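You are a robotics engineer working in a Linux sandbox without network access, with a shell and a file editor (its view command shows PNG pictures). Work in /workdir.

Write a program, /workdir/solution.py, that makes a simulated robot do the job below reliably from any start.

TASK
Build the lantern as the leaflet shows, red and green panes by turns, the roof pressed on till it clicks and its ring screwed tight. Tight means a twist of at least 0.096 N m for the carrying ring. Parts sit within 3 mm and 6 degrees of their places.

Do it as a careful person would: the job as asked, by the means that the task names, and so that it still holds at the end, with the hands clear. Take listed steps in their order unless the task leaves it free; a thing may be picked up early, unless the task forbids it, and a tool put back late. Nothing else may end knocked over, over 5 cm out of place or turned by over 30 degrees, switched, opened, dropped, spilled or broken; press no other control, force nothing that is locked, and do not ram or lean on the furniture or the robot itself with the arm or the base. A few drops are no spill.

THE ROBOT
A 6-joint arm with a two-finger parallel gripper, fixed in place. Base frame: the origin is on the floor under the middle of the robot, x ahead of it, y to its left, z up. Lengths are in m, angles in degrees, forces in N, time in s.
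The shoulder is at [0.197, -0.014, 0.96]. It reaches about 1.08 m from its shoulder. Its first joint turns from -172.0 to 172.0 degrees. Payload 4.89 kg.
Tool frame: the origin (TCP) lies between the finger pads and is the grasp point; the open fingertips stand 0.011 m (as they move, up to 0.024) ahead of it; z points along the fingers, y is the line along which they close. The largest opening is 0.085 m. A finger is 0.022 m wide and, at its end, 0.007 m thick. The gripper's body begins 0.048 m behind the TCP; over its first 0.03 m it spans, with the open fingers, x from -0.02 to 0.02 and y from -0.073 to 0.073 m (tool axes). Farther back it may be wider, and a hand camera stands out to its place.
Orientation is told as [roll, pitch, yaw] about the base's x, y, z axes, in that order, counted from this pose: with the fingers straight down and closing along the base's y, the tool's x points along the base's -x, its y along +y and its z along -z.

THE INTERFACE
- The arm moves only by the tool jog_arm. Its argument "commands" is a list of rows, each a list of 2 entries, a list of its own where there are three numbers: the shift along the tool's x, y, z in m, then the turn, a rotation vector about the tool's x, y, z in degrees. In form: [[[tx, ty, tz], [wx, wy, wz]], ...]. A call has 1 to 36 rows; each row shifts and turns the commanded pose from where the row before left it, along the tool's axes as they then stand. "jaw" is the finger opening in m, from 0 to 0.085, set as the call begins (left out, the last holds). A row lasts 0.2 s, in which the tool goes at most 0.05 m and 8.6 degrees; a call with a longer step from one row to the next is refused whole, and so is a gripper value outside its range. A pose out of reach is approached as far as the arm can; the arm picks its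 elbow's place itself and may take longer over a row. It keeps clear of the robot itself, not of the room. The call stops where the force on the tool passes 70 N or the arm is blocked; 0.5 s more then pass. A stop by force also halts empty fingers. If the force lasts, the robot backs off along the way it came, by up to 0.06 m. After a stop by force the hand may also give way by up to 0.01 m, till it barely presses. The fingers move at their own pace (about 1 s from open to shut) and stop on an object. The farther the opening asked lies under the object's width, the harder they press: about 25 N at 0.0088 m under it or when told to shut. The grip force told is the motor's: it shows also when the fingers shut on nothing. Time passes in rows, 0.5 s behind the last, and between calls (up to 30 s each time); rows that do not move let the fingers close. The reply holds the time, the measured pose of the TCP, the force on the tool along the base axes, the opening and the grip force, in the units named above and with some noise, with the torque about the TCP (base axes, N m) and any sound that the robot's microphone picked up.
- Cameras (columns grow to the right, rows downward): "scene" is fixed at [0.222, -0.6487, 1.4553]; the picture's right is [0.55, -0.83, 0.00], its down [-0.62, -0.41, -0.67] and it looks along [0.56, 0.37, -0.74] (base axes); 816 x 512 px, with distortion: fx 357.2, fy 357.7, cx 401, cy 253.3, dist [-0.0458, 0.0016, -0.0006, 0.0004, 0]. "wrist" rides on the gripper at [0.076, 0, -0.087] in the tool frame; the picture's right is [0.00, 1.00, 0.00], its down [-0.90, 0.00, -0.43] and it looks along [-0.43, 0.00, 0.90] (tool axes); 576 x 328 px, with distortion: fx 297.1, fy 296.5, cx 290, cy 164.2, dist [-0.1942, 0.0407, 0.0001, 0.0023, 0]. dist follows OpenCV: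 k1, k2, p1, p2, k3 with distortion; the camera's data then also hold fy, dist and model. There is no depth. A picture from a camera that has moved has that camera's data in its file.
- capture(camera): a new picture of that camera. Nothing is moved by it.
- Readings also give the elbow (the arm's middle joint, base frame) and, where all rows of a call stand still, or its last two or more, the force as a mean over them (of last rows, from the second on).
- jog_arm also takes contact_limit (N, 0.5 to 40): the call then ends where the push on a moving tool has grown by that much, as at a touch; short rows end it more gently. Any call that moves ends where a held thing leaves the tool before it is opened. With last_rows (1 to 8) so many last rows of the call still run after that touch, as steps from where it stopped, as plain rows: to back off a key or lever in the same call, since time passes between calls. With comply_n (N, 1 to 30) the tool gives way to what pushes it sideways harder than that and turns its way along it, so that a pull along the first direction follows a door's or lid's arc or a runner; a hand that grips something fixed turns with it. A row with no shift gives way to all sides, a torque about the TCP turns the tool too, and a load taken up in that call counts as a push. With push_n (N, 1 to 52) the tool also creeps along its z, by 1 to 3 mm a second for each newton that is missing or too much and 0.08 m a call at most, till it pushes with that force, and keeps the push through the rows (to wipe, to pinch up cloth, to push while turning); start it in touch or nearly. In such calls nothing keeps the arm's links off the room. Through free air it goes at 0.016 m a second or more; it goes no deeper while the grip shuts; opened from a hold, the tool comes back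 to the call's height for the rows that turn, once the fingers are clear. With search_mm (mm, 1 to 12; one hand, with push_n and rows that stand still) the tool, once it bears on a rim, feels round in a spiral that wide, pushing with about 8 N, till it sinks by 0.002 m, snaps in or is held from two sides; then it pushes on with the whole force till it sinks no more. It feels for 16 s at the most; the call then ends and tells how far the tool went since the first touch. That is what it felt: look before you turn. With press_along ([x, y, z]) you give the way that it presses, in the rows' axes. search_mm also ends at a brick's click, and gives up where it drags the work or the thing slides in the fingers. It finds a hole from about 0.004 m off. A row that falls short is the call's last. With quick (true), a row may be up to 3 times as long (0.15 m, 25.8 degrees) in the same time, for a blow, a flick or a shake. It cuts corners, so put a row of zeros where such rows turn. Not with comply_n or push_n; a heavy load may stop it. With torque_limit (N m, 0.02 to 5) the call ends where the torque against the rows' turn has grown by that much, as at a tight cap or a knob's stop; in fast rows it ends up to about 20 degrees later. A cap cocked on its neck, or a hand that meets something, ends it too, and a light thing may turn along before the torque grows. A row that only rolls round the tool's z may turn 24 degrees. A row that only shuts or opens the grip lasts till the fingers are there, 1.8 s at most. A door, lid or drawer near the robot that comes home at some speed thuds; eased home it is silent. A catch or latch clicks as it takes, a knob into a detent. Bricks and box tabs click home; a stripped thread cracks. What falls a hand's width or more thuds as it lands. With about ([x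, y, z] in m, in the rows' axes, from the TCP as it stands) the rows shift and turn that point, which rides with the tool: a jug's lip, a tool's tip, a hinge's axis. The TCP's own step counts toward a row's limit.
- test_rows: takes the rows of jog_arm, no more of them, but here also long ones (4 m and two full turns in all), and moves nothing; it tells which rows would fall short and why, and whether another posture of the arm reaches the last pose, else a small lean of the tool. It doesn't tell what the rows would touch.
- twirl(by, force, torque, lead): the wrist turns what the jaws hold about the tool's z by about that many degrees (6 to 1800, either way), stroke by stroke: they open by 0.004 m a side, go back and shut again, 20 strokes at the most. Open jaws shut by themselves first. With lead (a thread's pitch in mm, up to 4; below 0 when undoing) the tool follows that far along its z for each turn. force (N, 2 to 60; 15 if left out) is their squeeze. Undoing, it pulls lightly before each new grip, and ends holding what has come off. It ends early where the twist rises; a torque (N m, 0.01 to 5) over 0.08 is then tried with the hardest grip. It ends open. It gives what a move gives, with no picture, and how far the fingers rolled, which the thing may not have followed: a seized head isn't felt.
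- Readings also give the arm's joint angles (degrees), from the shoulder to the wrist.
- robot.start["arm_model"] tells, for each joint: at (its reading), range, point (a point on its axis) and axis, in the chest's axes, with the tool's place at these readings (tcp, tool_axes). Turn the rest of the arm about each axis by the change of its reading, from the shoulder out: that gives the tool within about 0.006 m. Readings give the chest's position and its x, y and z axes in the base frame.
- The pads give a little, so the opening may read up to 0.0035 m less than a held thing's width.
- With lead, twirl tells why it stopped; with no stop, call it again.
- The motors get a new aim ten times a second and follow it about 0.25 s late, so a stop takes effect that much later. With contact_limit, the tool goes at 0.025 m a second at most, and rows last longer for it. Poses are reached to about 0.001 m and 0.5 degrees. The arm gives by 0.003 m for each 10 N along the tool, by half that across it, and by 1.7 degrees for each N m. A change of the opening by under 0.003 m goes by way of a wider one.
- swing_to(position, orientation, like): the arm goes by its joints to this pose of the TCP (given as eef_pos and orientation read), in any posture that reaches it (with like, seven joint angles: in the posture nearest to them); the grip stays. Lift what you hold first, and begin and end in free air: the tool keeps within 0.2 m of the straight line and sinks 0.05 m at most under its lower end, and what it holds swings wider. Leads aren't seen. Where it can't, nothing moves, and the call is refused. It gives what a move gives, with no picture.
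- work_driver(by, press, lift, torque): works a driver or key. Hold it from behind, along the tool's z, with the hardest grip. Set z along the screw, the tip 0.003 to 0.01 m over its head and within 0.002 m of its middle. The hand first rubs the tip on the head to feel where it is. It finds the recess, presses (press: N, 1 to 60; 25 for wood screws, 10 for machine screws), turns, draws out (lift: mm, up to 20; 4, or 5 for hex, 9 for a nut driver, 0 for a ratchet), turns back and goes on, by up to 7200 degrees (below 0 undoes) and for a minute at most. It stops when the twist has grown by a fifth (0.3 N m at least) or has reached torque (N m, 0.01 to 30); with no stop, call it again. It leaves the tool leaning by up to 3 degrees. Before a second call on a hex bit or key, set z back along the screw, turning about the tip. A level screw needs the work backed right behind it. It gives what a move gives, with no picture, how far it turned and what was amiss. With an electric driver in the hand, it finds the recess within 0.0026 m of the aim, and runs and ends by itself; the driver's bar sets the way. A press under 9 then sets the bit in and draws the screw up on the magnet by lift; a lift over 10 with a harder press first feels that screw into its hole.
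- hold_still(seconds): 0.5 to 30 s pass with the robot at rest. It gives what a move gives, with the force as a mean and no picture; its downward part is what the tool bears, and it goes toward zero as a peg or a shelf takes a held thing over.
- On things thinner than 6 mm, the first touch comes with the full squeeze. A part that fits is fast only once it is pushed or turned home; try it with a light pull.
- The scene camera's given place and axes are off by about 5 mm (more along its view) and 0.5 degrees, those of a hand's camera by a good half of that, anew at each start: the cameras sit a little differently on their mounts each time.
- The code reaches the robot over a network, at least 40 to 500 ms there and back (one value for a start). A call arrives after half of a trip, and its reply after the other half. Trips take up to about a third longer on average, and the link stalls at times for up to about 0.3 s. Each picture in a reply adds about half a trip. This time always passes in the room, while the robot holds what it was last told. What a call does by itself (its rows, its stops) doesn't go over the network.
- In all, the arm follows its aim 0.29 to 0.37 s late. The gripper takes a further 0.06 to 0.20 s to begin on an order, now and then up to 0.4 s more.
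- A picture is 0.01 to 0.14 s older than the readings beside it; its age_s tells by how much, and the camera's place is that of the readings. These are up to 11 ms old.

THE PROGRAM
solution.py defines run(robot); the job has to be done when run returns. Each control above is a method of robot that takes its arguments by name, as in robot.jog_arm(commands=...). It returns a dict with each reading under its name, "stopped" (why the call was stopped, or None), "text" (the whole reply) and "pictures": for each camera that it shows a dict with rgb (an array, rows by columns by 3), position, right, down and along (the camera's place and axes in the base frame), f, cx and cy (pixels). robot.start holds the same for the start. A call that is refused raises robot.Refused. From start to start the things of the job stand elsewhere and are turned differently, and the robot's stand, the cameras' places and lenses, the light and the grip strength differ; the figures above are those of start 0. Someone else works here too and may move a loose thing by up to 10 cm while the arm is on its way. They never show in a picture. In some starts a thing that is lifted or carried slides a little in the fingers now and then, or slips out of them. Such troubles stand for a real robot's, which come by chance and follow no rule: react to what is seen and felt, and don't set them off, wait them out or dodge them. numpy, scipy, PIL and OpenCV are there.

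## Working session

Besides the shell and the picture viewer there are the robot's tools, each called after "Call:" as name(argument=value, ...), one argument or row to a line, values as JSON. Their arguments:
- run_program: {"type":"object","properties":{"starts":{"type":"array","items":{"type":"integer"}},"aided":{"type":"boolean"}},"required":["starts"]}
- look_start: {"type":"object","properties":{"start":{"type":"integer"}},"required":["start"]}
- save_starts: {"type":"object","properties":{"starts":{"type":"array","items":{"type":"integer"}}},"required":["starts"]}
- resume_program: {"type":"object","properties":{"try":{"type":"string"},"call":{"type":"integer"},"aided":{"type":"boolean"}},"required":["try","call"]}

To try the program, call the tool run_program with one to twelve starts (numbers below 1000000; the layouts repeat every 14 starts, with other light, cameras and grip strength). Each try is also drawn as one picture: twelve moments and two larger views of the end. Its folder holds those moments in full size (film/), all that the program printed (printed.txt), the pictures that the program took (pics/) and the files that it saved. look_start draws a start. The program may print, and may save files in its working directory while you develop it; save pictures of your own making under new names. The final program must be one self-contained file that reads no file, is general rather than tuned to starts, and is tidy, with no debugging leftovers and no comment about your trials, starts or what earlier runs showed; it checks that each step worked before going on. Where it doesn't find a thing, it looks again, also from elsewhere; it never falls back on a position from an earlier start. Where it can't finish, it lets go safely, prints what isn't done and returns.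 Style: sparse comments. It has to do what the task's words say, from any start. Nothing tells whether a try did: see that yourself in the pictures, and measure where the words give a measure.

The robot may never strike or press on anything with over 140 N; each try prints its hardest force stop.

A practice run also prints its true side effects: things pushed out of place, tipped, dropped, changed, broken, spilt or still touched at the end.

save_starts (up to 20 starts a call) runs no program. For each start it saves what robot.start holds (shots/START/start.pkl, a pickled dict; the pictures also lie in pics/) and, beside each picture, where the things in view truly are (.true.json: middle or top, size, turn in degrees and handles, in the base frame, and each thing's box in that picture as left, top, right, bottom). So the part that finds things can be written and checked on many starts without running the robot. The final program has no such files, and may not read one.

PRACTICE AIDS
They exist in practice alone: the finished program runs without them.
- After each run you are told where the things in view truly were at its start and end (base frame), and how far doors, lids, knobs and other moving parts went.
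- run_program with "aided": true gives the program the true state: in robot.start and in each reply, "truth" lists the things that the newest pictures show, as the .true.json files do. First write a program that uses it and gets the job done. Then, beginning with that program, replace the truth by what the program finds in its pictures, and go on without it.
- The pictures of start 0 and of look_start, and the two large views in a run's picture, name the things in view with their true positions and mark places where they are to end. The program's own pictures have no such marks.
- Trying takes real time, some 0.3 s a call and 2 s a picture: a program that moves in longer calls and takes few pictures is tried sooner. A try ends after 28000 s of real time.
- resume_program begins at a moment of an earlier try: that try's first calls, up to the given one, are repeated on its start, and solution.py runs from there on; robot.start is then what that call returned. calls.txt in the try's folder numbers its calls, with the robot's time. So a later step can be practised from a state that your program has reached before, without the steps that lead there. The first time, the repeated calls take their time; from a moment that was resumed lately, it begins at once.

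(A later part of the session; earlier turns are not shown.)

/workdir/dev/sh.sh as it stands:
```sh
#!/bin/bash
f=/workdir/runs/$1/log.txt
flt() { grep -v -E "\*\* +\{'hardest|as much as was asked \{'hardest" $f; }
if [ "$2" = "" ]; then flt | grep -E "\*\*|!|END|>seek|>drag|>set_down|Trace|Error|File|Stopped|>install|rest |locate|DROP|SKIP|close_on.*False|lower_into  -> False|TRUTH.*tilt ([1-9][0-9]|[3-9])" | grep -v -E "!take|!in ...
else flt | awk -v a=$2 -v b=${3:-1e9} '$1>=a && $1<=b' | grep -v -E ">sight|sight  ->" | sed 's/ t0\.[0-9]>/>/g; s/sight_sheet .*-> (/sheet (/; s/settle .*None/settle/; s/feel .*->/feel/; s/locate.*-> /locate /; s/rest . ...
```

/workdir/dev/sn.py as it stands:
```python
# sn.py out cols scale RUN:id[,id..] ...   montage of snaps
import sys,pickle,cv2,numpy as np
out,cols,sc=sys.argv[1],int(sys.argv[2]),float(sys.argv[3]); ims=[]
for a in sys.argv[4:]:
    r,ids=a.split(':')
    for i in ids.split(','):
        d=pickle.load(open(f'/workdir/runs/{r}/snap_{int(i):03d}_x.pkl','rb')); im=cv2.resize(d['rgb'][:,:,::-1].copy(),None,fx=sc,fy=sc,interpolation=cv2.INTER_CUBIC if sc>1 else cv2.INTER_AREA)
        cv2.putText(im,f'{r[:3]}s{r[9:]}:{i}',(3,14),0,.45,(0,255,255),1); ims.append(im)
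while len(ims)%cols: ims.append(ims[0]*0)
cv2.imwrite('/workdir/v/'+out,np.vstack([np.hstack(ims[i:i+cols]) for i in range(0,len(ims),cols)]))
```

```bash
cd /workdir; F='snap|>sight|settle|>recover|>grip|>find|!grip|!set_down|let_go|!take'; dev/sh.sh 026_start56 560 760 | grep -v -E "$F" | cut -c1-125 | head -32; echo; dev/sh.sh 026_start62 690 760 | grep -v -E "$F" | cut -c1-125 | head -16
```

```text
 567.9 #201 feel True <586.1 -235.2 760.7 y-24.3> F[0.1 0.1 0.2]
 578.0 #204 TRUTH red glass pane [ 563. -225. 741.] yaw -114.0 tilt 90
 592.7 #211 locate (0.74,<535.2 -213.0 741.9 y66.3 t90.0>) 
 592.7 #211 rest red@<592.0 -237.9 741.8 y-113.7 t90.0> mid[ 563.64 -225.49 741.81]
 616.3 #218 feel False <538.9 -213.9 761.7 y-203.6 t45.0> F[0.2 0.6 0.1]
 620.6 #221 grip -> 53.00 
 620.6 #221 close_on (<538.5 -214.5 762.2 y-203.7 t45.0>,71.00,53.00,False) -> True 
 622.2 #222 >set_down 
 622.2 #222 resting_place red@<592.0 -237.9 741.8 y-113.7 t90.0>,[] -> <574.1 -231.2 740.3 y-114.2> 
 623.4 #223 ** stopped in row 3: the held thing left the tool {} <536.9 -214.8 805.2 y-203.6 t45.3> w0.1
 630.4 #225 TRUTH red glass pane [ 558. -224. 741.] yaw -113.0 tilt 90
 645.1 #232 locate (0.77,<530.6 -211.4 741.8 y65.9 t90.0>) 
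 645.1 #232 rest red@<587.2 -236.7 741.8 y-114.1 t90.0> mid[ 558.87 -224.05 741.81]
 669.3 #239 feel False <533.2 -212.3 762.8 y-204.3 t45.0> F[0.4 0.3 0.2]
 673.4 #242 grip -> 52.80 
 673.4 #242 close_on (<533.8 -212.8 762.2 y-204.1 t45.0>,71.00,53.00,False) -> True 
 675.0 #243 >set_down 
 675.0 #243 resting_place red@<587.2 -236.7 741.8 y-114.1 t90.0>,[] -> <574.1 -231.2 740.3 y-114.2> 
 688.9 #247 feel True <555.1 -222.4 798.6 y-24.3 t44.7> F[ 0.1 -0.6 0.3]
 698.4 #250 TRUTH red glass pane [ 543. -218. 741.] yaw 66.0 tilt 90

 698.0 #319 locate (0.79,<580.2 -230.3 741.9 y66.1 t90.0>) 
 698.0 #319 rest red@<636.9 -255.4 741.2 y-113.9 t90.0> mid[ 608.56 -242.87 741.19]
 721.5 #324 feel False <582.6 -231.7 762.1 y-203.9 t45.0> F[ 0.7 -0.4 -0.3]
 725.0 #326 grip -> 52.80 
 725.0 #326 close_on (<583.5 -231.8 761.6 y-203.9 t45.0>,71.00,53.00,False) -> True 
 726.7 #327 >set_down 
 726.7 #327 resting_place red@<636.9 -255.4 741.2 y-113.9 t90.0>,[] -> <609.8 -243.1 739.7 y-113.8> 
 743.8 #333 feel True <590.4 -235.2 800.1 y-24.1 t44.5> F[ 0. -0.7 0.8]
 747.3 #335 ** {'heard': 'crash, thud'} <561.0 -222.3 830.8 y-24.2 t44.5> w63.2
 753.6 #336 TRUTH red glass pane [ -2352. -858. -60023.] yaw -172.0 tilt 138
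 753.6 #337 sheet (<607.2 -248.9 739.7 y-113.8>,0.00) d[6.4 0. 0. ]
 753.6 #337 !sight Lost it isn't where it stood
```

```bash
cd /workdir; cat > dev/snaps.sh <<'E'
#!/bin/bash
grep " snap " /workdir/runs/$1/log.txt | awk -v a=$2 -v b=$3 '$1>=a && $1<=b {printf "%s%s", s, $NF; s=","}'
E
chmod +x dev/snaps.sh; python3 dev/sn.py a.png 3 0.8 026_start62:$(dev/snaps.sh 026_start62 680 699 | cut -d, -f1-2),$(dev/snaps.sh 026_start62 750 755) 026_start56:$(dev/snaps.sh 026_start56 575 590 | cut -d, -f1-2),$(dev/snaps.sh 026_start56 697 699); sed -n '/#33[0-6] /p' runs/026_start62/joints.txt | cut -c1-200
```

```text
737.7 #330 <590.6 -233.4 820.2 y-24.2 t44.5> [-42.6, 34.6, 0.0, 134.6, 212.2, 77.2, -13.4] w52.8 F[0.4, 0.2, 0.5] T[0.01, 0.0, -0.01] 
739.0 #331 <591.0 -234.7 820.2 y-24.2 t44.5> [-42.7, 34.6, 0.0, 134.5, 212.1, 77.1, -13.5] w52.8 F[0.1, -0.1, -0.4] T[0.0, 0.01, -0.03] 
742.4 #332 <590.5 -235.3 800.1 y-24.2 t44.5> [-42.8, 38.4, 0.0, 134.1, 215.5, 77.0, -13.6] w52.8 F[0.8, 0.6, 0.0] T[0.0, -0.02, 0.0] stopped in row 13: the force on the tool changed by as much 
743.8 #333 <590.4 -235.2 800.1 y-24.1 t44.5> [-42.8, 38.4, 0.0, 134.1, 215.5, 77.1, -13.6] w52.8 F[0.0, -0.7, 0.8] T[-0.03, -0.05, -0.01] stopped in row 3: the force on the tool changed by as much a
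745.3 #334 <590.4 -235.2 800.1 y-24.2 t44.5> [-42.8, 38.4, 0.0, 134.1, 215.5, 77.1, -13.6] w63.2 F[-0.19, -0.03, -0.03] T[0.02, 0.0, 0.02] 
747.3 #335 <561.0 -222.3 830.8 y-24.2 t44.5> [-44.5, 31.3, 0.0, 139.9, 214.0, 75.9, -14.9] w63.2 F[0.4, 0.8, 0.0] T[0.01, 0.01, 0.02] 
753.6 #336 <609.8 -242.9 852.0 y-113.4 t0.0> [-36.7, 25.6, 0.0, 103.9, 129.4, 90.1, 76.7] w16.2 F[0.2, -0.2, -0.6] T[0.02, -0.03, -0.01] 
```

View /workdir/v/a.png

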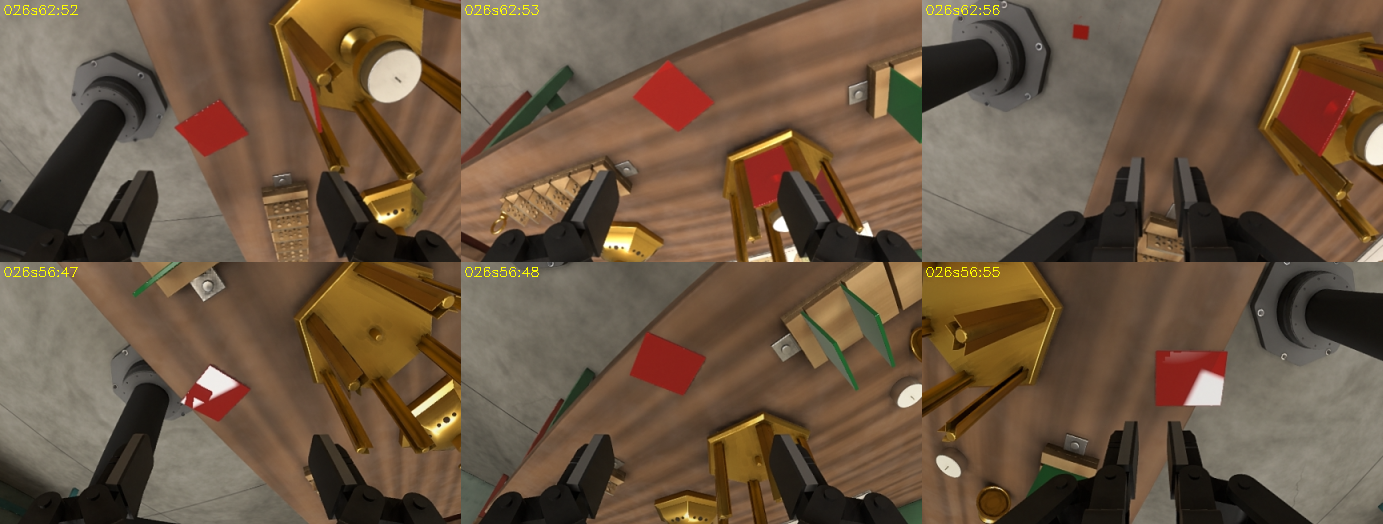

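```bash
cd /workdir; F='snap|>sight|>recover|>grip|>find|!grip|!set_down|let_go|!take|locate|settle'; dev/sh.sh 026_start56 100 200 | grep -v -E "$F" | cut -c1-125 | head -9; echo; dev/sh.sh 026_start56 1536 1660 | grep -v -E "$F" | cut -c1-125 | head -16; echo;  dev/sh.sh 026_start63 1030 1130 | grep -v -E "$F" | cut -c1-125 | head -8;  echo; dev/sh.sh 026_start66 454 560 | grep -v -E "$F" | cut -c1-125 | head -9
```

```text
 105.5 #61 rest cup@<869.5 -146.0 755.9 y-66.8 t79.8> mid[ 849.97 -156.64 759.92]
 154.2 #68 feel False <854.5 -155.8 773.9 y-151.9 t4.9> F[-0.2 0.5 -0.9]
 158.5 #71 grip -> 18.90 
 161.6 #73 close_on (<852.9 -155.3 773.5 y-151.6 t5.1>,32.20,14.20,False) -> False 
 178.9 #81 rest cup@<869.7 -146.3 755.9 y35.7 t79.8> mid[ 850.15 -156.88 759.88]

1536.4 #648 DROP band rise <431.9 -447.2 862.1 y-225.0>
1538.0 #649 ** {'heard': 'thud'} <432.1 -447.5 898.5 y-45.0> w13.0
1541.5 #651 TRUTH pierced band [ 441. -437. 758.] yaw -45.0 tilt 90
1541.5 #652 sheet (<426.2 -438.1 748.3 y-225.1>,0.85) d[ 9.6 -1.25 0. ]
1544.1 #654 sheet (<428.7 -441.0 748.3 y-225.1>,0.91) d[-3.8 0.25 0. ]
1547.8 #656 feel False <429.1 -440.1 785.0 y-45.0> F[-0.3 -0.3 -1.3]
1550.8 #658 grip -> 0.10 
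1553.9 #660 close_on (<428.7 -441.0 784.2 y-45.1>,16,2.90,True) -> False 
1574.2 #668 rest band@<433.0 -445.3 757.8 y-225.2 t90.0> mid[ 442.91 -435.42 757.81]
1597.7 #675 feel False <452.1 -426.2 777.9 y-135.2 t45.0> F[-0.4 -0.6 0.4]
1599.5 #676 grip -> 57.50 
1603.3 #678 close_on (<451.7 -426.6 778.2 y-135.2 t45.0>,71.00,53.00,False) -> False 
1623.2 #686 rest band@<432.5 -445.9 757.8 y-224.8 t90.0> mid[ 442.41 -435.97 757.81]
1643.7 #692 feel False <450.2 -427.0 779.5 y-134.7 t44.8> F[ 0.5 -0.5 0.4]
1647.9 #695 grip -> 59.30 
1651.1 #697 close_on (<451.2 -427.1 778.2 y-134.8 t45.0>,71.00,53.00,False) -> False 

1056.9 #504 feel False <527.7 -409.8 799.2 y42.1 t29.5> F[-0.3 0. -0.3]
1058.7 #505 grip -> 0.10 
1061.8 #507 close_on (<527.0 -409.5 799.5 y42.0 t29.4>,20.90,2.90,False) -> False 
1086.5 #516 rest band@<533.2 -388.9 776.4 y45.7 t90.0> mid[ 543.25 -398.69 776.37]
1121.9 #519 feel False <558.4 -412.0 795.9 y-44.4 t45.1> F[ 0. 0.5 -0.2]
1125.3 #521 grip -> 0.10 
1129.0 #523 close_on (<557.9 -413.0 796.8 y-44.3 t45.0>,71.00,53.00,False) -> False 

 454.1 #247 DROP green rise <729.0 -147.3 844.0 y-225.0>
 455.7 #248 ** {'heard': 'thud'} <729.4 -147.6 909.3 y-45.0> w13.0
 458.8 #250 TRUTH green glass pane [ 683. -195. 759.] yaw -49.0 tilt 89
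 458.8 #251 sheet (<729.8 -149.9 747.6 y-224.7>,0.00) d[-2.4 -0. 0. ]
 458.8 #251 !sight Lost it isn't where it stood
 479.1 #259 rest green@<705.8 -175.1 757.1 y-48.8 t90.0> mid[ 682.46 -195.5 757.06]
 500.9 #264 feel False <683.1 -195.5 775.7 y-139.0> F[-0.1 0.2 0.4]
 502.7 #265 grip -> 57.20 
 505.7 #267 close_on (<682.5 -195.5 775.6 y-138.8>,71.00,53.00,False) -> False 
```

```bash
cd /workdir && wc -l src/*.py && cat src/p4_job.py
```

```text
  178 src/p1_geom.py
  489 src/p2_vision.py
  219 src/p3_arm.py
  352 src/p4_job.py
  463 src/p5_steps.py
 1701 total


# Where each part is gripped: height on the part, how far behind the fingertips, opening to come with, width.
GRIPS = {"cup": (46, 13, 62, 43.6), "tea": (13.5, 5, 56, 38.1), "roof": (58, 5.5, 44, 25.5), "ring": (31, 15, 30, 6),
         "red": (52, 10, 16, 2.9), "green": (52, 10, 16, 2.9), "band": (20, 8, 16, 2.9)}
HOVER, MOST_LEAN, UPRIGHT_COST, LAID_COST = 45, 58, 13, 100
NO_OBSTACLES = np.zeros((0, 4))

# After a grasp that isn't the regular one, the part is set down and gripped anew.
Grasp = namedtuple("Grasp", "tool opening width regular")


class Thing:
    def __init__(self, kind, frame=None, rack=None):
        self.kind, self.rack = kind, rack
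        self.frame = np.eye(4) if frame is None else frame
        self.shape, self.blockers = SHAPES[kind], []
        self.hold = self.grasp = None

    @property
    def place(self):
        return at(self.frame)

    @property
    def upright(self):
        return tilt_of(self.frame) < 1.5

    def parts(self):
        return placed(self.frame, self.shape)


def backed(tool, distance):
    return tool @ pose((0, 0, -distance))


def lean_of(tool):
    return 180 - tilt_of(tool)


def view_pose(target, distance, yaw, slant):
    """The pose from which the camera looks at the target, at that slant from upright."""
    return tool_pose(target, yaw, slant - 25.4) @ pose(-np.array([76 - 0.429 * distance, 0, 0.903 * distance - 87]))


def upright_grasps(point, behind, opening, width, yaws, most_lean=MOST_LEAN):
    """Grasps from above with their costs, the least leaning first."""
    options = [(abs(lean) + 10 * (lean != 0) + 0.04 * abs(wrap(yaw - bearing(point))), yaw, lean)
               for yaw in yaws for size in range(0, most_lean, 3) for lean in {size, -size}]
    for cost, yaw, lean in sorted(options):
        yield cost, Grasp(tool_pose(point, yaw, lean) @ pose((0, 0, behind - fingertip(width))), opening, width, True)


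def fallen_holds(kind):
    """Ways to hold a fallen part: a point on it, the line along which the fingers close, its width there."""
    x, y, z = np.eye(3)
    height, _, _, width = GRIPS[kind]
    if kind in SHEETS:
        top = SHEETS[kind]
        return ([(x * side + z * level, y, width) for side in (0, -17, 17) for level in (height, top)]
                + [(z * level, x, SHEET_WIDTH) for level in (height, top, top / 2, 8)]
                + [(x * side + z * top / 2, z, top) for side in (0, -17, 17)])
    if kind == "ring":
        return [(z * height, y, width)] + [(z * height, towards(angle)[[0, 2, 1]], HOOP_WIDTH)
                                           for angle in (0, -20, 20, -40, 40)]
    others = {"cup": [(54, width), (20.5, STEM_WIDTH)], "tea": [(TEA_HEIGHT, width)]}
    places = [(height, width)] + others.get(kind, [])
    return [(z * level, towards(angle), size) for level, size in places for angle in range(0, 180, 6)]


def low_grasp(point, across, lean, width, floor):
    """The tool's pose for fingers that close on the point along a line, their tips no lower than the floor."""
    down = across * across[2] - UP
    ahead = pose(turn=across * lean)[:3, :3] @ down / length(down)
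    tool = np.eye(4)
    tool[:3, :3] = np.c_[np.cross(across, ahead), across, ahead]
    corner = apply(tool, (11 * np.clip(-4 * tool[2, 0], -1, 1), 0, fingertip(width)))
    inward = apply(tool, (0, 0, fingertip(width) - 10)) - corner
    tool[:3, 3] = point - corner - inward * np.clip((point[2] - floor) / inward[2], 0, 1)
    return raised(tool, max(floor - apply(tool, np.vstack(finger_shape(width)))[:, 2].min(), 0))


def grounded(kind, frame):
    """A pose with the same attitude in which the part lies on the origin."""
    corners = np.vstack(placed(frame, BULK[kind]))
    return pose(-np.r_[corners[:, :2].mean(0), corners[:, 2].min()]) @ frame


def righted(thing, tool):
    """How the part is to rest after this grasp: upright or, if it was upside down, first on its side."""
    if tilt_of(thing.frame) < 135:
        return np.eye(4)
    turns = (pose(turn=tool[:3, 1] * angle) for angle in (90, -90))
    return grounded(thing.kind, min(turns, key=lambda turn: lean_of(turn @ tool)) @ thing.frame)


def fallen_grasps(thing):
    """Grasps with their costs; those from which the hand can right the part come first."""
    floor, options = np.vstack(placed(thing.frame, BULK[thing.kind]))[:, 2].min(), []
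    for point, line, width in fallen_holds(thing.kind):
        across = thing.frame[:3, :3] @ line
        if abs(across[2]) > np.sin(np.radians(MOST_LEAN)):
            continue
        for side, lean in product((1, -1), range(-55, 56, 5)):
            tool = low_grasp(apply(thing.frame, point), side * across, lean, width, floor)
            hold = inverse(thing.frame) @ tool
            stood = righted(thing, tool) @ hold
            cost = max(lean_of(tool), lean_of(stood)) + 12 * (width > 10) + 10 * abs(across[2])
            if lean_of(stood) > MOST_LEAN or lowest(stood, hand_balls(width + 10)) < 2:
                cost = LAID_COST + lean_of(tool) + 30 * abs(across[2])
            if lean_of(tool) < MOST_LEAN and (width != STEM_WIDTH or abs(hold[2, 2]) < 0.15):
                options += [(cost + extra, Grasp(tool, width + play, width, False))
                            for extra, play in ((0, 18), (8, 10))]
    return sorted(options, key=lambda option: option[0])


class Bench:
    """What lies where on the table, and how the hand gets at it."""

    def __init__(self):
        self.table = self.base = None
        self.loose, self.racks, self.built, self.slots = [], [], [], []

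    def fit(self, thing, shots, reaches=(10, 7, 5, 3, 2, 2), spread=6.0):
        """Corrects a standing thing's pose if the pictures bear it out."""
        frame, support = refine(shots, thing.shape, thing.frame, (spread, spread, 0, 0, 0, 15 * (thing.kind in PERIOD)),
                                COLOURS[thing.kind], reaches, blockers=thing.blockers)
        if np.sort(support)[-2:].mean() < 0.4:
            return False
        thing.frame = frame
        return True

    def detect(self, thing, shots, others, layer=None, shape=None):
        """Searches the whole table for a standing thing, leaving out what the others cover."""
        grid, parts, before = self.table.grid, [part for other in others for part in other.parts()], thing.frame
        masks = [shot[layer or COLOURS[thing.kind]] * (1 - shot.silhouette(parts, 3)) for shot in shots]
        allowed = self.table.allows(grid.places())
        yaws = np.arange(0, PERIOD.get(thing.kind, 1), {"rack": 5, "ring": 30}.get(thing.kind, 10))
        for _ in range(4):
            score, thing.frame = search(grid, shots, masks, probes(shape or thing.shape), self.table.z, yaws, allowed)
            if score < 0.35:
                break
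            if thing is self.base and not self.racks:
                thing.frame, _ = refine(shots, thing.shape, thing.frame, (10, 10, 10, 0, 0, 20), calibrate=True)
                self.table.z = thing.place[2]
            if self.fit(thing, shots, (8, 5, 3, 2, 2)):
                return True
            allowed &= length(grid.places() - thing.place[:2]) > 30
        thing.frame = before
        return False

    def take_stock(self, shots):
        """Finds every part of the kit; returns the name of the first that it misses."""
        self.table = Table(shots)
        self.base, self.loose, self.racks = Thing("base"), [], []
        if not self.detect(self.base, shots, []):
            return NAMES["base"]
        self.table.chart(shots)
        for kind in ("roof", "cup", "ring", "tea"):
            thing = Thing(kind)
            if not self.detect(thing, shots, [self.base] + self.loose):
                return NAMES[kind]
            self.loose.append(thing)
        for height in (PANE_HEIGHT, BAND_HEIGHT):
            rack, glass = Thing("rack"), height == PANE_HEIGHT
            rack.blockers = racked_shape(height)
            if not self.detect(rack, shots, self.things(), *(("glass", rack.blockers) if glass else ())):
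                return "racks"
            self.racks.append(rack)
            for y in SLOTS:
                frame = rack.frame @ pose((0, y, SLOT_FLOOR))
                self.loose.append(Thing(pane_colour(shots, frame) if glass else "band", frame, rack))
        kinds = [thing.kind for thing in self.loose]
        return None if kinds.count("red") == kinds.count("green") == 3 else "three red and three green panes"

    def refit(self, shots):
        """Fits everything anew, once the camera's mount and the table's height are known."""
        rise, self.table.z = self.base.place[2] - self.table.z, self.base.place[2]
        for thing in self.loose + self.racks:
            thing.frame = raised(thing.frame, rise)
        for thing in self.loose + self.racks:
            before = thing.frame
            if thing.kind not in SHEETS and thing.upright and self.fit(thing, shots):
                self.carry_along(thing, thing.frame @ inverse(before))

    def carry_along(self, rack, change):
        for sheet in self.loose:
            if sheet.rack is rack:
                sheet.frame = change @ sheet.frame

    def refresh(self, shots, skipped):
        """Corrects the places of the things that stand free; returns those that it saw."""
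        seen = []
        for thing in [self.base] + self.loose:
            if thing is not skipped and (thing.kind in SHEETS or not thing.upright or self.fit(thing, shots)
                                         or self.detect(thing, shots, seen)):
                seen.append(thing)
        return seen

    def things(self, *skipped):
        built = [Thing(thing.kind, self.base.frame @ thing.frame) for thing in self.built]
        return [thing for thing in [self.base] + built + self.loose + self.racks if thing not in skipped]

    def locate(self, thing, shots, grid, searched=()):
        return locate(thing.kind, shots, self.table, grid, [(t.kind, t.frame) for t in self.things(thing)], searched)

    def rest(self, thing, frame):
        """Takes over a fallen part's pose: set onto what bears it, a sheet with its foot where it last was."""
        if thing.kind in SHEETS:
            frame = min((frame, frame @ pose((0, 0, SHEETS[thing.kind]), (180, 0, 0))),
                        key=lambda f: length(at(f)[:2] - thing.place[:2]) - 200 * f[2, 2])
        foot = np.vstack(placed(frame, BULK[thing.kind]))[:, 2].min() - self.table.z
        gap = min((0, SLOT_FLOOR, RACK_HEIGHT) - foot, key=abs)
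        thing.frame, thing.rack = raised(frame, gap * (abs(gap) < 3.5)), None

    def add(self, thing, local):
        self.loose.remove(thing)
        thing.frame = local
        self.built.append(thing)
        if thing.kind == "roof":
            self.base.shape = self.base.shape + thing.parts()
        else:
            self.base.blockers = self.base.blockers + thing.parts()

    def obstacles(self, *skipped):
        parts = [part for thing in self.things(*skipped) for part in placed(thing.frame, BULK[thing.kind])]
        return np.vstack([columns(parts), self.table.leaflet_fence()])

    def best_grasp(self, options, obstacles, limit=np.inf):
        """The cheapest grasp that is within reach and has room."""
        best = None
        for cost, grasp in options:
            if cost >= limit:
                break
            tool, hand = grasp.tool, hand_balls(grasp.opening)
            if not all(Posture(t).possible for t in (tool, raised(tool, 20), backed(tool, HOVER))):
                continue
            room = min(clearance(backed(tool, distance), hand, obstacles) for distance in (0, HOVER / 2, HOVER))
            room = min(room, clearance(tool, hand_balls(grasp.width), obstacles) + 1.5)
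            cost += 0.8 * max(12 - room, 0)
            if room > 1.5 and cost < limit and lowest(tool, hand, arm=True) > self.table.z:
                limit, best = cost, grasp
        return best

    def plan(self, thing, *skipped, limit=np.inf):
        height, behind, opening, width = GRIPS[thing.kind]
        point = apply(thing.frame, UP * height)
        if not thing.upright:
            options = fallen_grasps(thing)
        elif thing.kind in SHEETS or thing.kind == "ring":
            options = upright_grasps(point, behind, opening, width, yaw_of(thing.frame) + np.array([0, 180]))
        else:
            yaws = bearing(point) + np.arange(0, 360, 10 if radius(point) < 980 else 5)
            options = upright_grasps(point, behind, opening, width, yaws)
        return self.best_grasp(options, self.obstacles(thing, *skipped), limit)

    def any_grasp(self, thing):
        return self.plan(thing) or thing.upright and self.best_grasp(fallen_grasps(thing), self.obstacles(thing))

    def lane(self, grasp):
        """The room that the hand needs for a grasp, as obstacles."""
        balls = np.vstack([all_balls(backed(grasp.tool, d), hand_balls(grasp.opening)) for d in (0, HOVER)])
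        return balls[balls[:, 2] - balls[:, 3] < self.table.z + POST_TOP + 10][:, [0, 1, 3, 2]]

    def free_spots(self, size, obstacles, reach=SITE_RADIUS - 12):
        """Places within reach, with how much room each has beyond that radius."""
        places = self.table.grid.places()[::4, ::4].reshape(-1, 2)
        near = (radius(places) > 560) & (radius(places) < reach)
        places = places[near & self.table.allows(places, size + 8)]
        return places, (length(places[:, None] - obstacles[:, :2]) - obstacles[:, 2]).min(1) - size

    def can_rest(self, thing, seat, obstacles, room, limit=UPRIGHT_COST):
        """Whether the hand can put the held part there, and take it again by a grasp that costs less than that."""
        tool, hand = seat @ inverse(thing.hold), hand_balls(thing.grasp.width + 10)
        return (Posture(tool).possible and Posture(backed(tool, HOVER)).possible
                and min(clearance(t, hand, obstacles) for t in (tool, backed(tool, HOVER))) > room
                and lowest(tool, hand, arm=True) > self.table.z - 1
                and self.plan(Thing(thing.kind, seat), thing, limit=limit))

    def empty_slot(self, sheet):
        """A slot for the held sheet from which an upright hand can take it."""
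        obstacles = self.obstacles(sheet)
        for slot in sorted(self.slots, key=lambda s: radius(s.place)):
            seat = standing(slot.place, wrap(yaw_of(slot.frame), 180, yaw_of(sheet.frame)))
            empty = all(length(other.place - slot.place) > 20 for other in self.loose if other is not sheet)
            if empty and self.can_rest(sheet, seat, obstacles, 4):
                return Thing(sheet.kind, seat, slot.rack)
        return None

    def resting_place(self, thing, avoid):
        """Where to right a held part for the next grasp; if the hand can't lean that far, where to lay it."""
        obstacles = self.obstacles(thing)
        places, room = self.free_spots(65 if thing.kind == "roof" else 28, np.vstack([obstacles, avoid]))
        order = np.argsort(length(places - thing.place[:2]) + 8 * np.maximum(60 - room, 0))
        for rest in [righted(thing, thing.grasp.tool)] + [grounded(thing.kind, thing.frame)] * (not thing.upright):
            rest = standing((0, 0, 0), -yaw_of(rest @ inverse(thing.hold))) @ rest
            tool, limit = rest @ inverse(thing.hold), UPRIGHT_COST if tilt_of(rest) < 1 else LAID_COST - 10
            if lean_of(tool) > MOST_LEAN + 1 or lowest(tool, hand_balls(thing.grasp.width + 10)) < -1:
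                continue
            for k, turn in product(order[room[order] > 12][:900:3], sorted(range(-150, 181, 30), key=abs)):
                seat = standing([*places[k], self.table.z], bearing(places[k]) + turn) @ rest
                if self.can_rest(thing, seat, obstacles, 8, limit):
                    return seat
        return None

    def good_sites(self, places, margin=0):
        """Whether the hand can work on the base, and at the racks, with the base at these places."""
        good = radius(places) < SITE_RADIUS - margin
        for sheet in self.loose:
            good &= sheet.rack is None or length(places[..., :2] - sheet.place[:2]) > 120 + margin
        return good

    def lanes(self):
        """The room that the hand needs for the parts that the base keeps it from."""
        lanes = [NO_OBSTACLES]
        for thing in self.loose:
            free = thing.rack is None and length((thing.place - self.base.place)[:2]) > CHANNEL
            grasp = free and not self.plan(thing) and self.plan(thing, self.base)
            if grasp:
                lanes.append(self.lane(grasp))
        return np.vstack(lanes)

    def choose_site(self, lanes, *skipped):
        """The base's shortest way out of these lanes or, if there are none, to a good place."""
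        obstacles = self.obstacles(self.base, *skipped)
        obstacles = obstacles[length(obstacles[:, :2] - self.base.place[:2]) > 60]
        places, room = self.free_spots(BASE_RADIUS, np.vstack([obstacles, lanes]), 960)
        good = (room > 12) & (self.good_sites(places, 12) | (len(lanes) > 0))
        for goal in sorted(places[good], key=lambda place: length(place - self.base.place[:2])):
            path = np.linspace(self.base.place[:2], goal, 16)
            gaps = length(path[:, None] - obstacles[:, :2]) - obstacles[:, 2] - BASE_RADIUS
            if (gaps >= np.minimum(gaps[0] - 0.5, 8)).all():
                return path
        raise Trouble("there is no room for the base within reach")

    def must_go_first(self, thing, path):
        """Whether the thing lies in the base's way, or could not be gripped once the base is at its end."""
        before, self.base.frame = self.base.frame, standing([*path[-1], self.table.z], yaw_of(self.base.frame))
        result = length(path - thing.place[:2]).min() < 110 or not self.plan(thing)
        self.base.frame = before
        return result

    def base_grasp(self, way):
        """A grasp on one of the base's posts that stays within reach, if possible the one that leads the way."""
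        obstacles = self.obstacles(self.base)
        for angle in sorted(yaw_of(self.base.frame) + np.arange(30, 390, 60), key=lambda a: -towards(a) @ way):
            point = self.base.place + towards(angle) * 61 + UP * 96
            options = ((cost, grasp) for cost, grasp in upright_grasps(point, 12, 34, 17, [angle + 180], 36)
                       if all(Posture(pose(way) @ backed(grasp.tool, d)).possible for d in (0, HOVER)))
            grasp = self.best_grasp(options, obstacles)
            if grasp:
                return grasp
        raise Trouble("there is no way to grip the base")
```

```bash
cd /workdir && cat src/p5_steps.py
```

```text
# The leaflet's steps: the part, its place in the base, the turns that suit it, the height of the rim that it passes.
SIDES = np.arange(0, 360, 60)
STEPS = ([("cup", pose(UP * FLOOR), SIDES + 90, PEG_TOP), ("tea", pose(UP * TEA_SEAT), SIDES + 90, FLOOR + CUP_HEIGHT)]
         + [(kind, standing(towards(angle) * CHANNEL + UP * height, angle + 90), (0, 180), POST_TOP)
            for kind, height, angles in (("red", FLOOR, SIDES[::2]), ("green", FLOOR, SIDES[1::2]),
                                         ("band", FLOOR + PANE_HEIGHT, SIDES)) for angle in angles]
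         + [("roof", pose(UP * ROOF_SEAT), SIDES, POST_TOP),
            ("ring", pose(UP * RING_START), np.arange(0, 360, 10), ROOF_SEAT + STUD_TOP)])
PECKS = [(0, 0), (0, 0), (0, 1.5), (0, -1.5), (2, 0), (-2, 0), (0, 0)]
# The rounds of a search: the turn of a sweep over the table, if any, the slant of the close views, the score to reach.
SEARCHES = [(None, 38, 0.35), (None, 20, 0.3), (0, 32, 0.3), (9, 42, 0.26), (-9, 24, 0.26), (None, 28, 0.22)]
WIDE_REACHES = (16, 12, 8, 5, 3, 2, 2)
TIGHT = 0.15


class Job:
    def __init__(self, robot):
        self.arm, self.bench = Arm(robot), Bench()
        self.held, self.searches = None, 0

    # Looking

    def look(self):
        shot = self.arm.look()
        if self.held:
            shot.seen *= 1 - shot.silhouette(placed(shot.tool @ self.held.hold, self.held.shape), 6)
        return shot

    def sweep(self, shift):
        """Pictures of the whole table."""
        shots = []
        for distance, lean, angles in ((590, 0, (-66, -44, -22, 0)), (760, 6, (-6, -24, -42, -60))):
            for angle in np.add(angles, shift):
                self.arm.travel(tool_pose(polar(distance, angle, 1130), angle, lean), 1130, None if self.held else 85)
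                shots.append(self.look())
        return shots

    def views(self, target, distance, angles, least_height):
        """Pictures of a place from several sides, each given as a turn and a slant."""
        shots, leaflet = [], self.bench.table.leaflet_fence()
        for turn, slant in angles:
            for share in (1, 0.7, 0.4, 0):
                goal = view_pose(target, distance, bearing(target) + turn * share, slant)
                goal = within_reach(backed(goal, max(least_height - at(goal)[2], 0)))
                if (Posture(goal).stretch < STRETCH + 2 and abs(Posture(goal).roll) < ROLL_LIMIT
                        and clearance(goal, hand_balls(85), leaflet) > 3):
                    self.arm.travel(goal, self.safe_height() + 10, None if self.held else 85)
                    break
            shots.append(self.look())
        return shots

    def survey(self):
        for shift in (0, 9, -9):
            shots = self.sweep(shift)
            self.arm.eye.mount, self.arm.eye.wood = np.eye(4), wood_colour(shots)
            missing = self.bench.take_stock(shots)
            if not missing:
                return shots
        raise Trouble("could not find the " + missing)

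    def seek_base(self):
        for shift in (0, 9, -9):
            if self.bench.base in self.bench.refresh(self.sweep(shift), self.held):
                return
        raise Trouble("could not find the base")

    def measure_base(self, calibrate=False):
        """Close views of the base; they also tell how the camera sits on its mount."""
        base, eye = self.bench.base, self.arm.eye
        angles = ((-130, 25), (-60, 45), (0, 20), (60, 45), (130, 25))[::1 if calibrate else 2]
        for _ in range(3):
            shots, mount = self.views(base.place + UP * 60, 230, angles, self.safe_height() + 10), eye.mount
            frame, support = refine(shots, base.shape, base.frame, (10, 10, 10 * calibrate, 0, 0, 20),
                                    reaches=WIDE_REACHES, blockers=base.blockers, calibrate=calibrate)
            if support.min() > 0.3 and support.mean() > 0.5:
                base.frame = frame
                return
            eye.mount = mount
            self.seek_base()
        raise Trouble("could not measure the base")

    def base_stayed(self, shot):
        base = copy(self.bench.base)
        found = self.bench.fit(base, [shot], (5, 3, 2, 2), 2.0)
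        before = self.bench.base.frame
        return found and length(base.place - at(before)) + length(turn_between(before, base.frame)) < 0.9

    def find(self, thing):
        """Looks for a part that fell or was moved: round its last place, then over the whole table."""
        bench, searched, best = self.bench, [], (0.0, None)
        for shift, slant, enough in SEARCHES:
            centre = thing.place
            if shift is not None:
                shots = self.sweep(shift)
                bench.refresh(shots, thing)
                plain, frame = bench.locate(thing, shots, bench.table.grid, searched)
                centre = at(frame) if plain > 0.15 else centre
            self.searches += 1
            angles = [(turn + (0, 18, -18)[self.searches % 3], slant) for turn in (-125, -45, 45, 125)]
            searched.append(np.r_[centre[:2], bench.table.z + 15])
            shots = self.views(searched[-1], 220, angles, self.safe_height() - 20)
            best = max(best, bench.locate(thing, shots, Grid(centre, 140, 2.5)), key=lambda result: result[0])
            if best[0] > enough:
                return bench.rest(thing, best[1])
        raise Trouble("could not find the " + NAMES[thing.kind])

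    def sight(self, thing):
        """Checks, from just above it, that a standing part is where it was; False if it is far off."""
        shot, before = self.look(), thing.frame
        if thing.kind in SHEETS:
            frame, plain = sight_sheet(shot, before, SHEETS[thing.kind], COLOURS[thing.kind], across=9, along=12)
            if plain < 0.4:
                raise Lost("it isn't where it stood")
            x, y, _ = at(inverse(before) @ frame)
            if thing.rack:
                change = pose(before[:3, 1] * y)
                thing.rack.frame = change @ thing.rack.frame
                self.bench.carry_along(thing.rack, change)
            thing.frame = before @ pose((x, y, 0))
        elif not self.bench.fit(thing, [shot], WIDE_REACHES):
            raise Lost("it isn't where it stood")
        return length(thing.place - at(before)) < 8

    def check_hold(self, shot):
        """Measures how the held part has slid in the fingers."""
        thing = self.held
        frame, colour = shot.tool @ thing.hold, COLOURS[thing.kind]
        if thing.kind in SHEETS:
            found, plain = sight_sheet(shot, frame, SHEETS[thing.kind], colour, along=6, down=14)
            seen = plain > 0.2
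        else:
            found, support = max((refine([shot], thing.shape, raised(frame, -drop), (1, 1, 3, 0, 0, 0), colour,
                                         (5, 3, 2, 2)) for drop in range(0, 17, 4)), key=lambda fit: fit[1][0])
            seen = support[0] > 0.3
        shift = at(inverse(frame) @ found) * seen
        thing.hold = thing.hold @ pose(np.sign(shift) * np.maximum(abs(shift) - 0.8, 0))

    # Handling

    def safe_height(self):
        """The TCP's height at which the fingers and what they hold pass over everything."""
        top = max(part[:, 2].max() for part in self.bench.base.parts())
        return top + 25 + (max(length(at(self.held.hold)), 24) if self.held else 24)

    def rise(self, least=0):
        self.arm.move(raised(self.arm.tool, max(self.safe_height() - at(self.arm.tool)[2], least)), 25)

    def close_on(self, grasp):
        """From the hover to the grasp, by touch, and shuts the fingers."""
        arm = self.arm
        arm.settle(backed(grasp.tool, 22), tolerance=0.6, tries=3)
        met = arm.feel(grasp.tool[:3, 2], [(22, 3)], 5) and length(at(arm.tool) - at(grasp.tool)) > 4
        if not met:
            arm.settle(grasp.tool, tolerance=0.7, tries=3)
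            if abs(arm.grip() - grasp.width) < max(1.6, grasp.width / 16):
                return True
            arm.release(grasp.opening)
        arm.move(backed(grasp.tool, HOVER), 15)
        return False

    def grip(self, thing, sighted=True):
        for _ in range(4):
            grasp, before = self.bench.any_grasp(thing), thing.frame
            if not grasp:
                raise Trouble("there is no way to grip the " + NAMES[thing.kind])
            self.arm.travel(backed(grasp.tool, HOVER), self.safe_height(), grasp.opening)
            if not (sighted and grasp.regular) or self.sight(thing):
                break
        tool = thing.frame @ inverse(before) @ grasp.tool
        if not self.close_on(grasp._replace(tool=tool)):
            raise Lost("the fingers didn't find it")
        if thing.kind in ("cup", "tea") and thing.upright:
            thing.frame = standing(thing.place, yaw_of(tool))
        # The pads centre the part and turn it to themselves; they don't take up the hand's other errors.
        miss = at(inverse(self.arm.tool) @ tool) * (1, 0, 1)
        turn = turn_between(self.arm.tool, tool) * (0, 1, thing.kind == "roof")
        if thing.rack:
            self.bench.slots.append(copy(thing))
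        thing.hold, thing.rack = pose(miss, turn) @ inverse(tool) @ thing.frame, None
        self.arm.holding, thing.grasp, self.held = self.arm.opening, grasp, thing

    def pick(self, thing):
        self.grip(thing)
        self.arm.move(raised(self.arm.tool, 20), 5)

    def let_go(self):
        thing, self.held = self.held, None
        thing.frame = self.arm.tool @ thing.hold
        self.arm.release(self.arm.opening + 10)

    def put_into_slot(self):
        """Puts the held sheet into an empty slot, where it can't topple. False if there is none that takes it."""
        sheet = self.held
        slot = self.bench.empty_slot(sheet)
        if not slot:
            return False
        self.arm.travel(raised(slot.frame @ inverse(sheet.hold), 30), self.safe_height())
        self.check_hold(self.arm.look())
        if not self.lower_into(slot.frame, RACK_HEIGHT - SLOT_FLOOR):
            return False
        self.let_go()
        sheet.frame, sheet.rack = slot.frame, slot.rack
        self.arm.move(backed(self.arm.tool, HOVER), 10)
        return True

    def set_down(self, avoid=NO_OBSTACLES):
        thing = self.held
        if thing.kind in SHEETS and thing.grasp.regular and self.put_into_slot():
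            return
        seat = self.bench.resting_place(thing, avoid)
        if seat is None:
            raise Trouble("there is no room to set the %s down" % NAMES[thing.kind])
        self.arm.travel(raised(seat @ inverse(thing.hold), 22), self.safe_height())
        self.arm.settle(raised(seat @ inverse(thing.hold), 22), tolerance=1, tries=3)
        self.arm.feel(-UP, [(10, 3), (18, 1.5)], 3)
        self.let_go()
        thing.frame = seat
        self.arm.move(backed(self.arm.tool, HOVER), 10)
        if not thing.upright:
            self.find(thing)

    def set_aside(self, thing, avoid):
        try:
            self.pick(thing)
            self.set_down(avoid)
        except Lost:
            self.recover(thing)

    def clear_way(self, thing):
        """Sets aside any loose part that keeps the hand from this one."""
        bench = self.bench
        for other in sorted(bench.loose, key=lambda t: length(t.place - thing.place)) * 2:
            if bench.any_grasp(thing):
                return
            grasp = other.kind not in SHEETS and other is not thing and bench.plan(thing, other)
            if grasp and bench.any_grasp(other):
                self.set_aside(other, bench.lane(grasp))

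    def take(self, thing):
        """Ends with the part upright in an upright hand, after setting it down nearer if need be."""
        self.clear_way(thing)
        for _ in range(5):
            self.pick(thing)
            if thing.grasp.regular and lean_of(self.arm.tool) < 2:
                return
            self.set_down()
        raise Trouble("the %s stays out of reach" % NAMES[thing.kind])

    def recover(self, thing, seat=None):
        """Looks for a lost part. One that fell right over its seat, or over where it stood, is first tried there."""
        if self.held:
            before = thing.frame
            self.let_go()
            guided = thing.kind not in SHEETS or thing.place[2] < self.bench.table.z + POST_TOP - 2
            if seat is not None and guided and length(thing.place[:2] - seat[:2]) < 3:
                thing.frame = standing(seat, yaw_of(thing.frame))
                return
            if tilt_of(before) < 1.5 and length(thing.place[:2] - at(before)[:2]) < 6:
                thing.frame = before
                return
        self.find(thing)

    def drag_base(self, goal):
        arm, base = self.arm, self.bench.base
        before, way = base.frame, np.r_[goal - base.place[:2], 0]
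        grasp = self.bench.base_grasp(way)
        arm.travel(backed(grasp.tool, HOVER), self.safe_height(), grasp.opening)
        if not self.bench.fit(base, [self.look()]):
            return self.seek_base()
        grasp = grasp._replace(tool=base.frame @ inverse(before) @ grasp.tool)
        if length(base.place - at(before)) < 8 and self.close_on(grasp):
            start = at(arm.tool)
            arm.feel(way / length(way), [(length(way), 5)], 15)
            base.frame = pose((at(arm.tool) - start) * (1, 1, 0)) @ base.frame
            arm.release(30)
            arm.move(backed(arm.tool, HOVER), 15)
            if not self.bench.fit(base, [self.look()], WIDE_REACHES):
                self.seek_base()

    def place_base(self):
        """Slides the base to where the hand gets at it and at the parts. True if anything had to be moved."""
        bench = self.bench
        for attempt in range(10):
            lanes = bench.lanes()
            if bench.good_sites(bench.base.place) and not len(lanes):
                return attempt > 0
            small = [thing for thing in bench.loose if thing.kind in ("cup", "tea", "ring") and bench.plan(thing)]
            path = bench.choose_site(lanes, *small)
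            first = [thing for thing in small if bench.must_go_first(thing, path)]
            if not first:
                self.drag_base(path[-1])
                continue
            track = np.c_[path, np.tile((BASE_RADIUS + 10, 0), (len(path), 1))]
            self.set_aside(min(first, key=lambda t: radius(t.place)), np.vstack([lanes, track]))
        raise Trouble("could not bring the base within reach")

    def lower_into(self, seat, entry):
        """Lowers the held part to its seat, past a rim that lies so much higher. True if it came to rest there."""
        arm, thing = self.arm, self.held

        def left():
            return at(arm.tool @ thing.hold)[2] - at(seat)[2]

        arm.settle(raised(seat @ inverse(thing.hold), entry + 9), length(at(thing.hold)))
        if thing.kind == "ring":
            # The thread jerks the ring down as it takes; in a hard grip that would unlatch the roof.
            arm.ease_grip(4.5)
        quick = max(entry - 12, 0)
        met = arm.feel(-UP, [(15, 2), (quick, 5), (entry - quick + 1, 2)], 2 if thing.kind == "ring" else 4)
        if thing.kind in SHEETS:
            if left() > entry - 2.5:
                self.check_hold(arm.look())
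            if abs(left() - entry) < 2.5:
                arm.jog([STILL] * 3, push_n=6, search_mm=4, press_along=list(-UP @ arm.tool[:3, :3]))
            if 1.5 < left() < entry - 1:
                met = arm.feel(-UP, [(left() + 7, 3)], 7)
        if met and left() < (11 if thing.kind == "ring" else min(entry / 2, 9)):
            return True
        arm.move(raised(arm.tool, entry + 9 - left()), 5)
        arm.grip()
        return False

    def deliver(self, local, turns, entry):
        """Brings the held part into its place. False if the base turns out to be out of reach."""
        arm, thing, base = self.arm, self.held, self.bench.base
        for x, y in PECKS:
            if thing.kind not in SHEETS:
                self.rise()
                self.check_hold(arm.look())
            seat = min((base.frame @ local @ standing((0, 0, 0), turn) for turn in turns),
                       key=lambda frame: abs(Posture(frame @ inverse(thing.hold)).roll))
            arm.travel(raised(seat @ inverse(thing.hold), entry + 20), self.safe_height())
            shot = None if thing.kind in ("roof", "ring") else self.look()
            if thing.kind in SHEETS:
                self.check_hold(shot)
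            if (shot is None or self.base_stayed(shot)) and self.lower_into(seat @ pose((x, y, 0)), entry):
                return True
            self.measure_base()
            if not self.bench.good_sites(base.place):
                return False
        raise Trouble("the %s doesn't go into its place" % NAMES[thing.kind])

    def install(self, kind, local, turns, rim):
        """Takes the nearest part of that kind to its place in the base, and gets it back if it is lost."""
        arm, bench = self.arm, self.bench
        things = sorted((t for t in bench.loose if t.kind == kind), key=lambda t: radius(t.place))
        for _ in range(8):
            thing = next(filter(bench.any_grasp, things), things[0])
            try:
                if thing.upright and length(thing.place - at(bench.base.frame @ local)) < 3.5:
                    self.grip(thing, sighted=False)
                    if not arm.feel(-UP, [(9, 1.5)], 4):
                        continue
                else:
                    if self.place_base():
                        self.measure_base()
                    self.take(thing)
                    if not self.deliver(local, turns, rim - at(local)[2]):
                        self.set_down()
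                        continue
                if kind == "roof":
                    self.press_roof()
                if kind == "ring":
                    self.screw_ring()
                else:
                    self.let_go()
            except Lost:
                self.recover(thing, at(bench.base.frame @ local))
                continue
            self.rise(40)
            return bench.add(thing, standing(at(local), yaw_of(inverse(bench.base.frame) @ thing.frame)))
        raise Trouble("could not fit the " + NAMES[kind])

    # The roof and its ring

    def press_roof(self):
        """Presses the held roof on till it clicks, in the end with a wiggle."""
        wiggle = [[(0, 0, 0), (0, 0, turn)] for turn in (2, 2, -2, -2, -2, -2, 2, 2)]
        for force, rows in ((12, [STILL] * 6), (18, [STILL] * 6), (18, wiggle), (28, wiggle)):
            if not self.arm.latched:
                self.arm.jog(rows, push_n=force)
        if not self.arm.latched:
            raise Trouble("the roof doesn't click")

    def latch_roof_again(self):
        """Reaches past the ring for the roof's neck and presses it on."""
        arm, before = self.arm, self.arm.tool
        height, behind, _, width = GRIPS["roof"]
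        arm.release(46)
        arm.settle(raised(before, self.bench.base.place[2] + ROOF_SEAT + height - behind + fingertip(width)
                          - at(before)[2]), tries=3)
        arm.grip()
        self.press_roof()
        arm.release(46)
        arm.settle(before, tries=3)

    def mean_twist(self, count=6):
        twists = []
        for _ in range(count):
            self.arm.jog([STILL])
            twists.append(self.arm.twist)
        return np.mean(twists)

    def tighten(self):
        """Turns the ring on with the hardest grip, leaning on the roof. True once the twist is enough."""
        if self.arm.grip() < GRIPS["ring"][3] / 2:
            raise Lost("the ring isn't on its stud")
        for _ in range(12):
            self.arm.jog([[(0, 0, 0), (0, 0, 1.5)]] * 2, push_n=10)
            if self.mean_twist() > TIGHT:
                return True
        return False

    def screw_ring(self):
        """Runs the ring down by half turns with fingers that barely close on it, then tightens it."""
        arm, ring, centre = self.arm, self.held, at(self.arm.tool)
        ring.frame, self.held = arm.tool @ ring.hold, None
        for stroke in range(1, 17):
            if not arm.latched:
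                self.latch_roof_again()
            if Posture(arm.tool).roll > 20:
                arm.release(46)
                arm.jog([[(0, 0, 0), (0, 0, -22.5)]] * 8)
                arm.settle(tool_pose(centre - UP * RING_PITCH * min(stroke / 2, 4), yaw_of(arm.tool)), tries=3)
            arm.release(9)
            rows = [[(0, 0, 0), (0, 0, 6)]] * round((90 - Posture(arm.tool).roll) / 6)
            if (arm.jog(rows, torque_limit=0.06) or stroke > 13) and self.tighten() and arm.latched:
                return arm.release(46)
        raise Trouble("the ring doesn't get tight")

    def build(self):
        overview = self.survey()
        self.place_base()
        self.measure_base(calibrate=True)
        self.bench.refit(overview)
        for step in STEPS:
            self.install(*step)
        self.rise(60)

    def give_up(self):
        """Sets down what the hand holds and takes the hand away."""
        if self.held:
            try:
                self.set_down()
            except Lost:
                pass
            except Trouble:
                self.arm.holding = False
                self.arm.feel(-UP, [(250, 4)], 4)
        self.arm.release(self.arm.opening + 12)
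        self.arm.move(raised(self.arm.tool, 100), 15)


def run(robot):
    job = Job(robot)
    try:
        job.build()
    except (Trouble, robot.Refused) as trouble:
        left = [NAMES[step[0]] for step in STEPS[len(job.bench.built):]]
        print("Stopped: %s. Not fitted: %s." % (trouble, ", ".join(left)))
        job.give_up()
```

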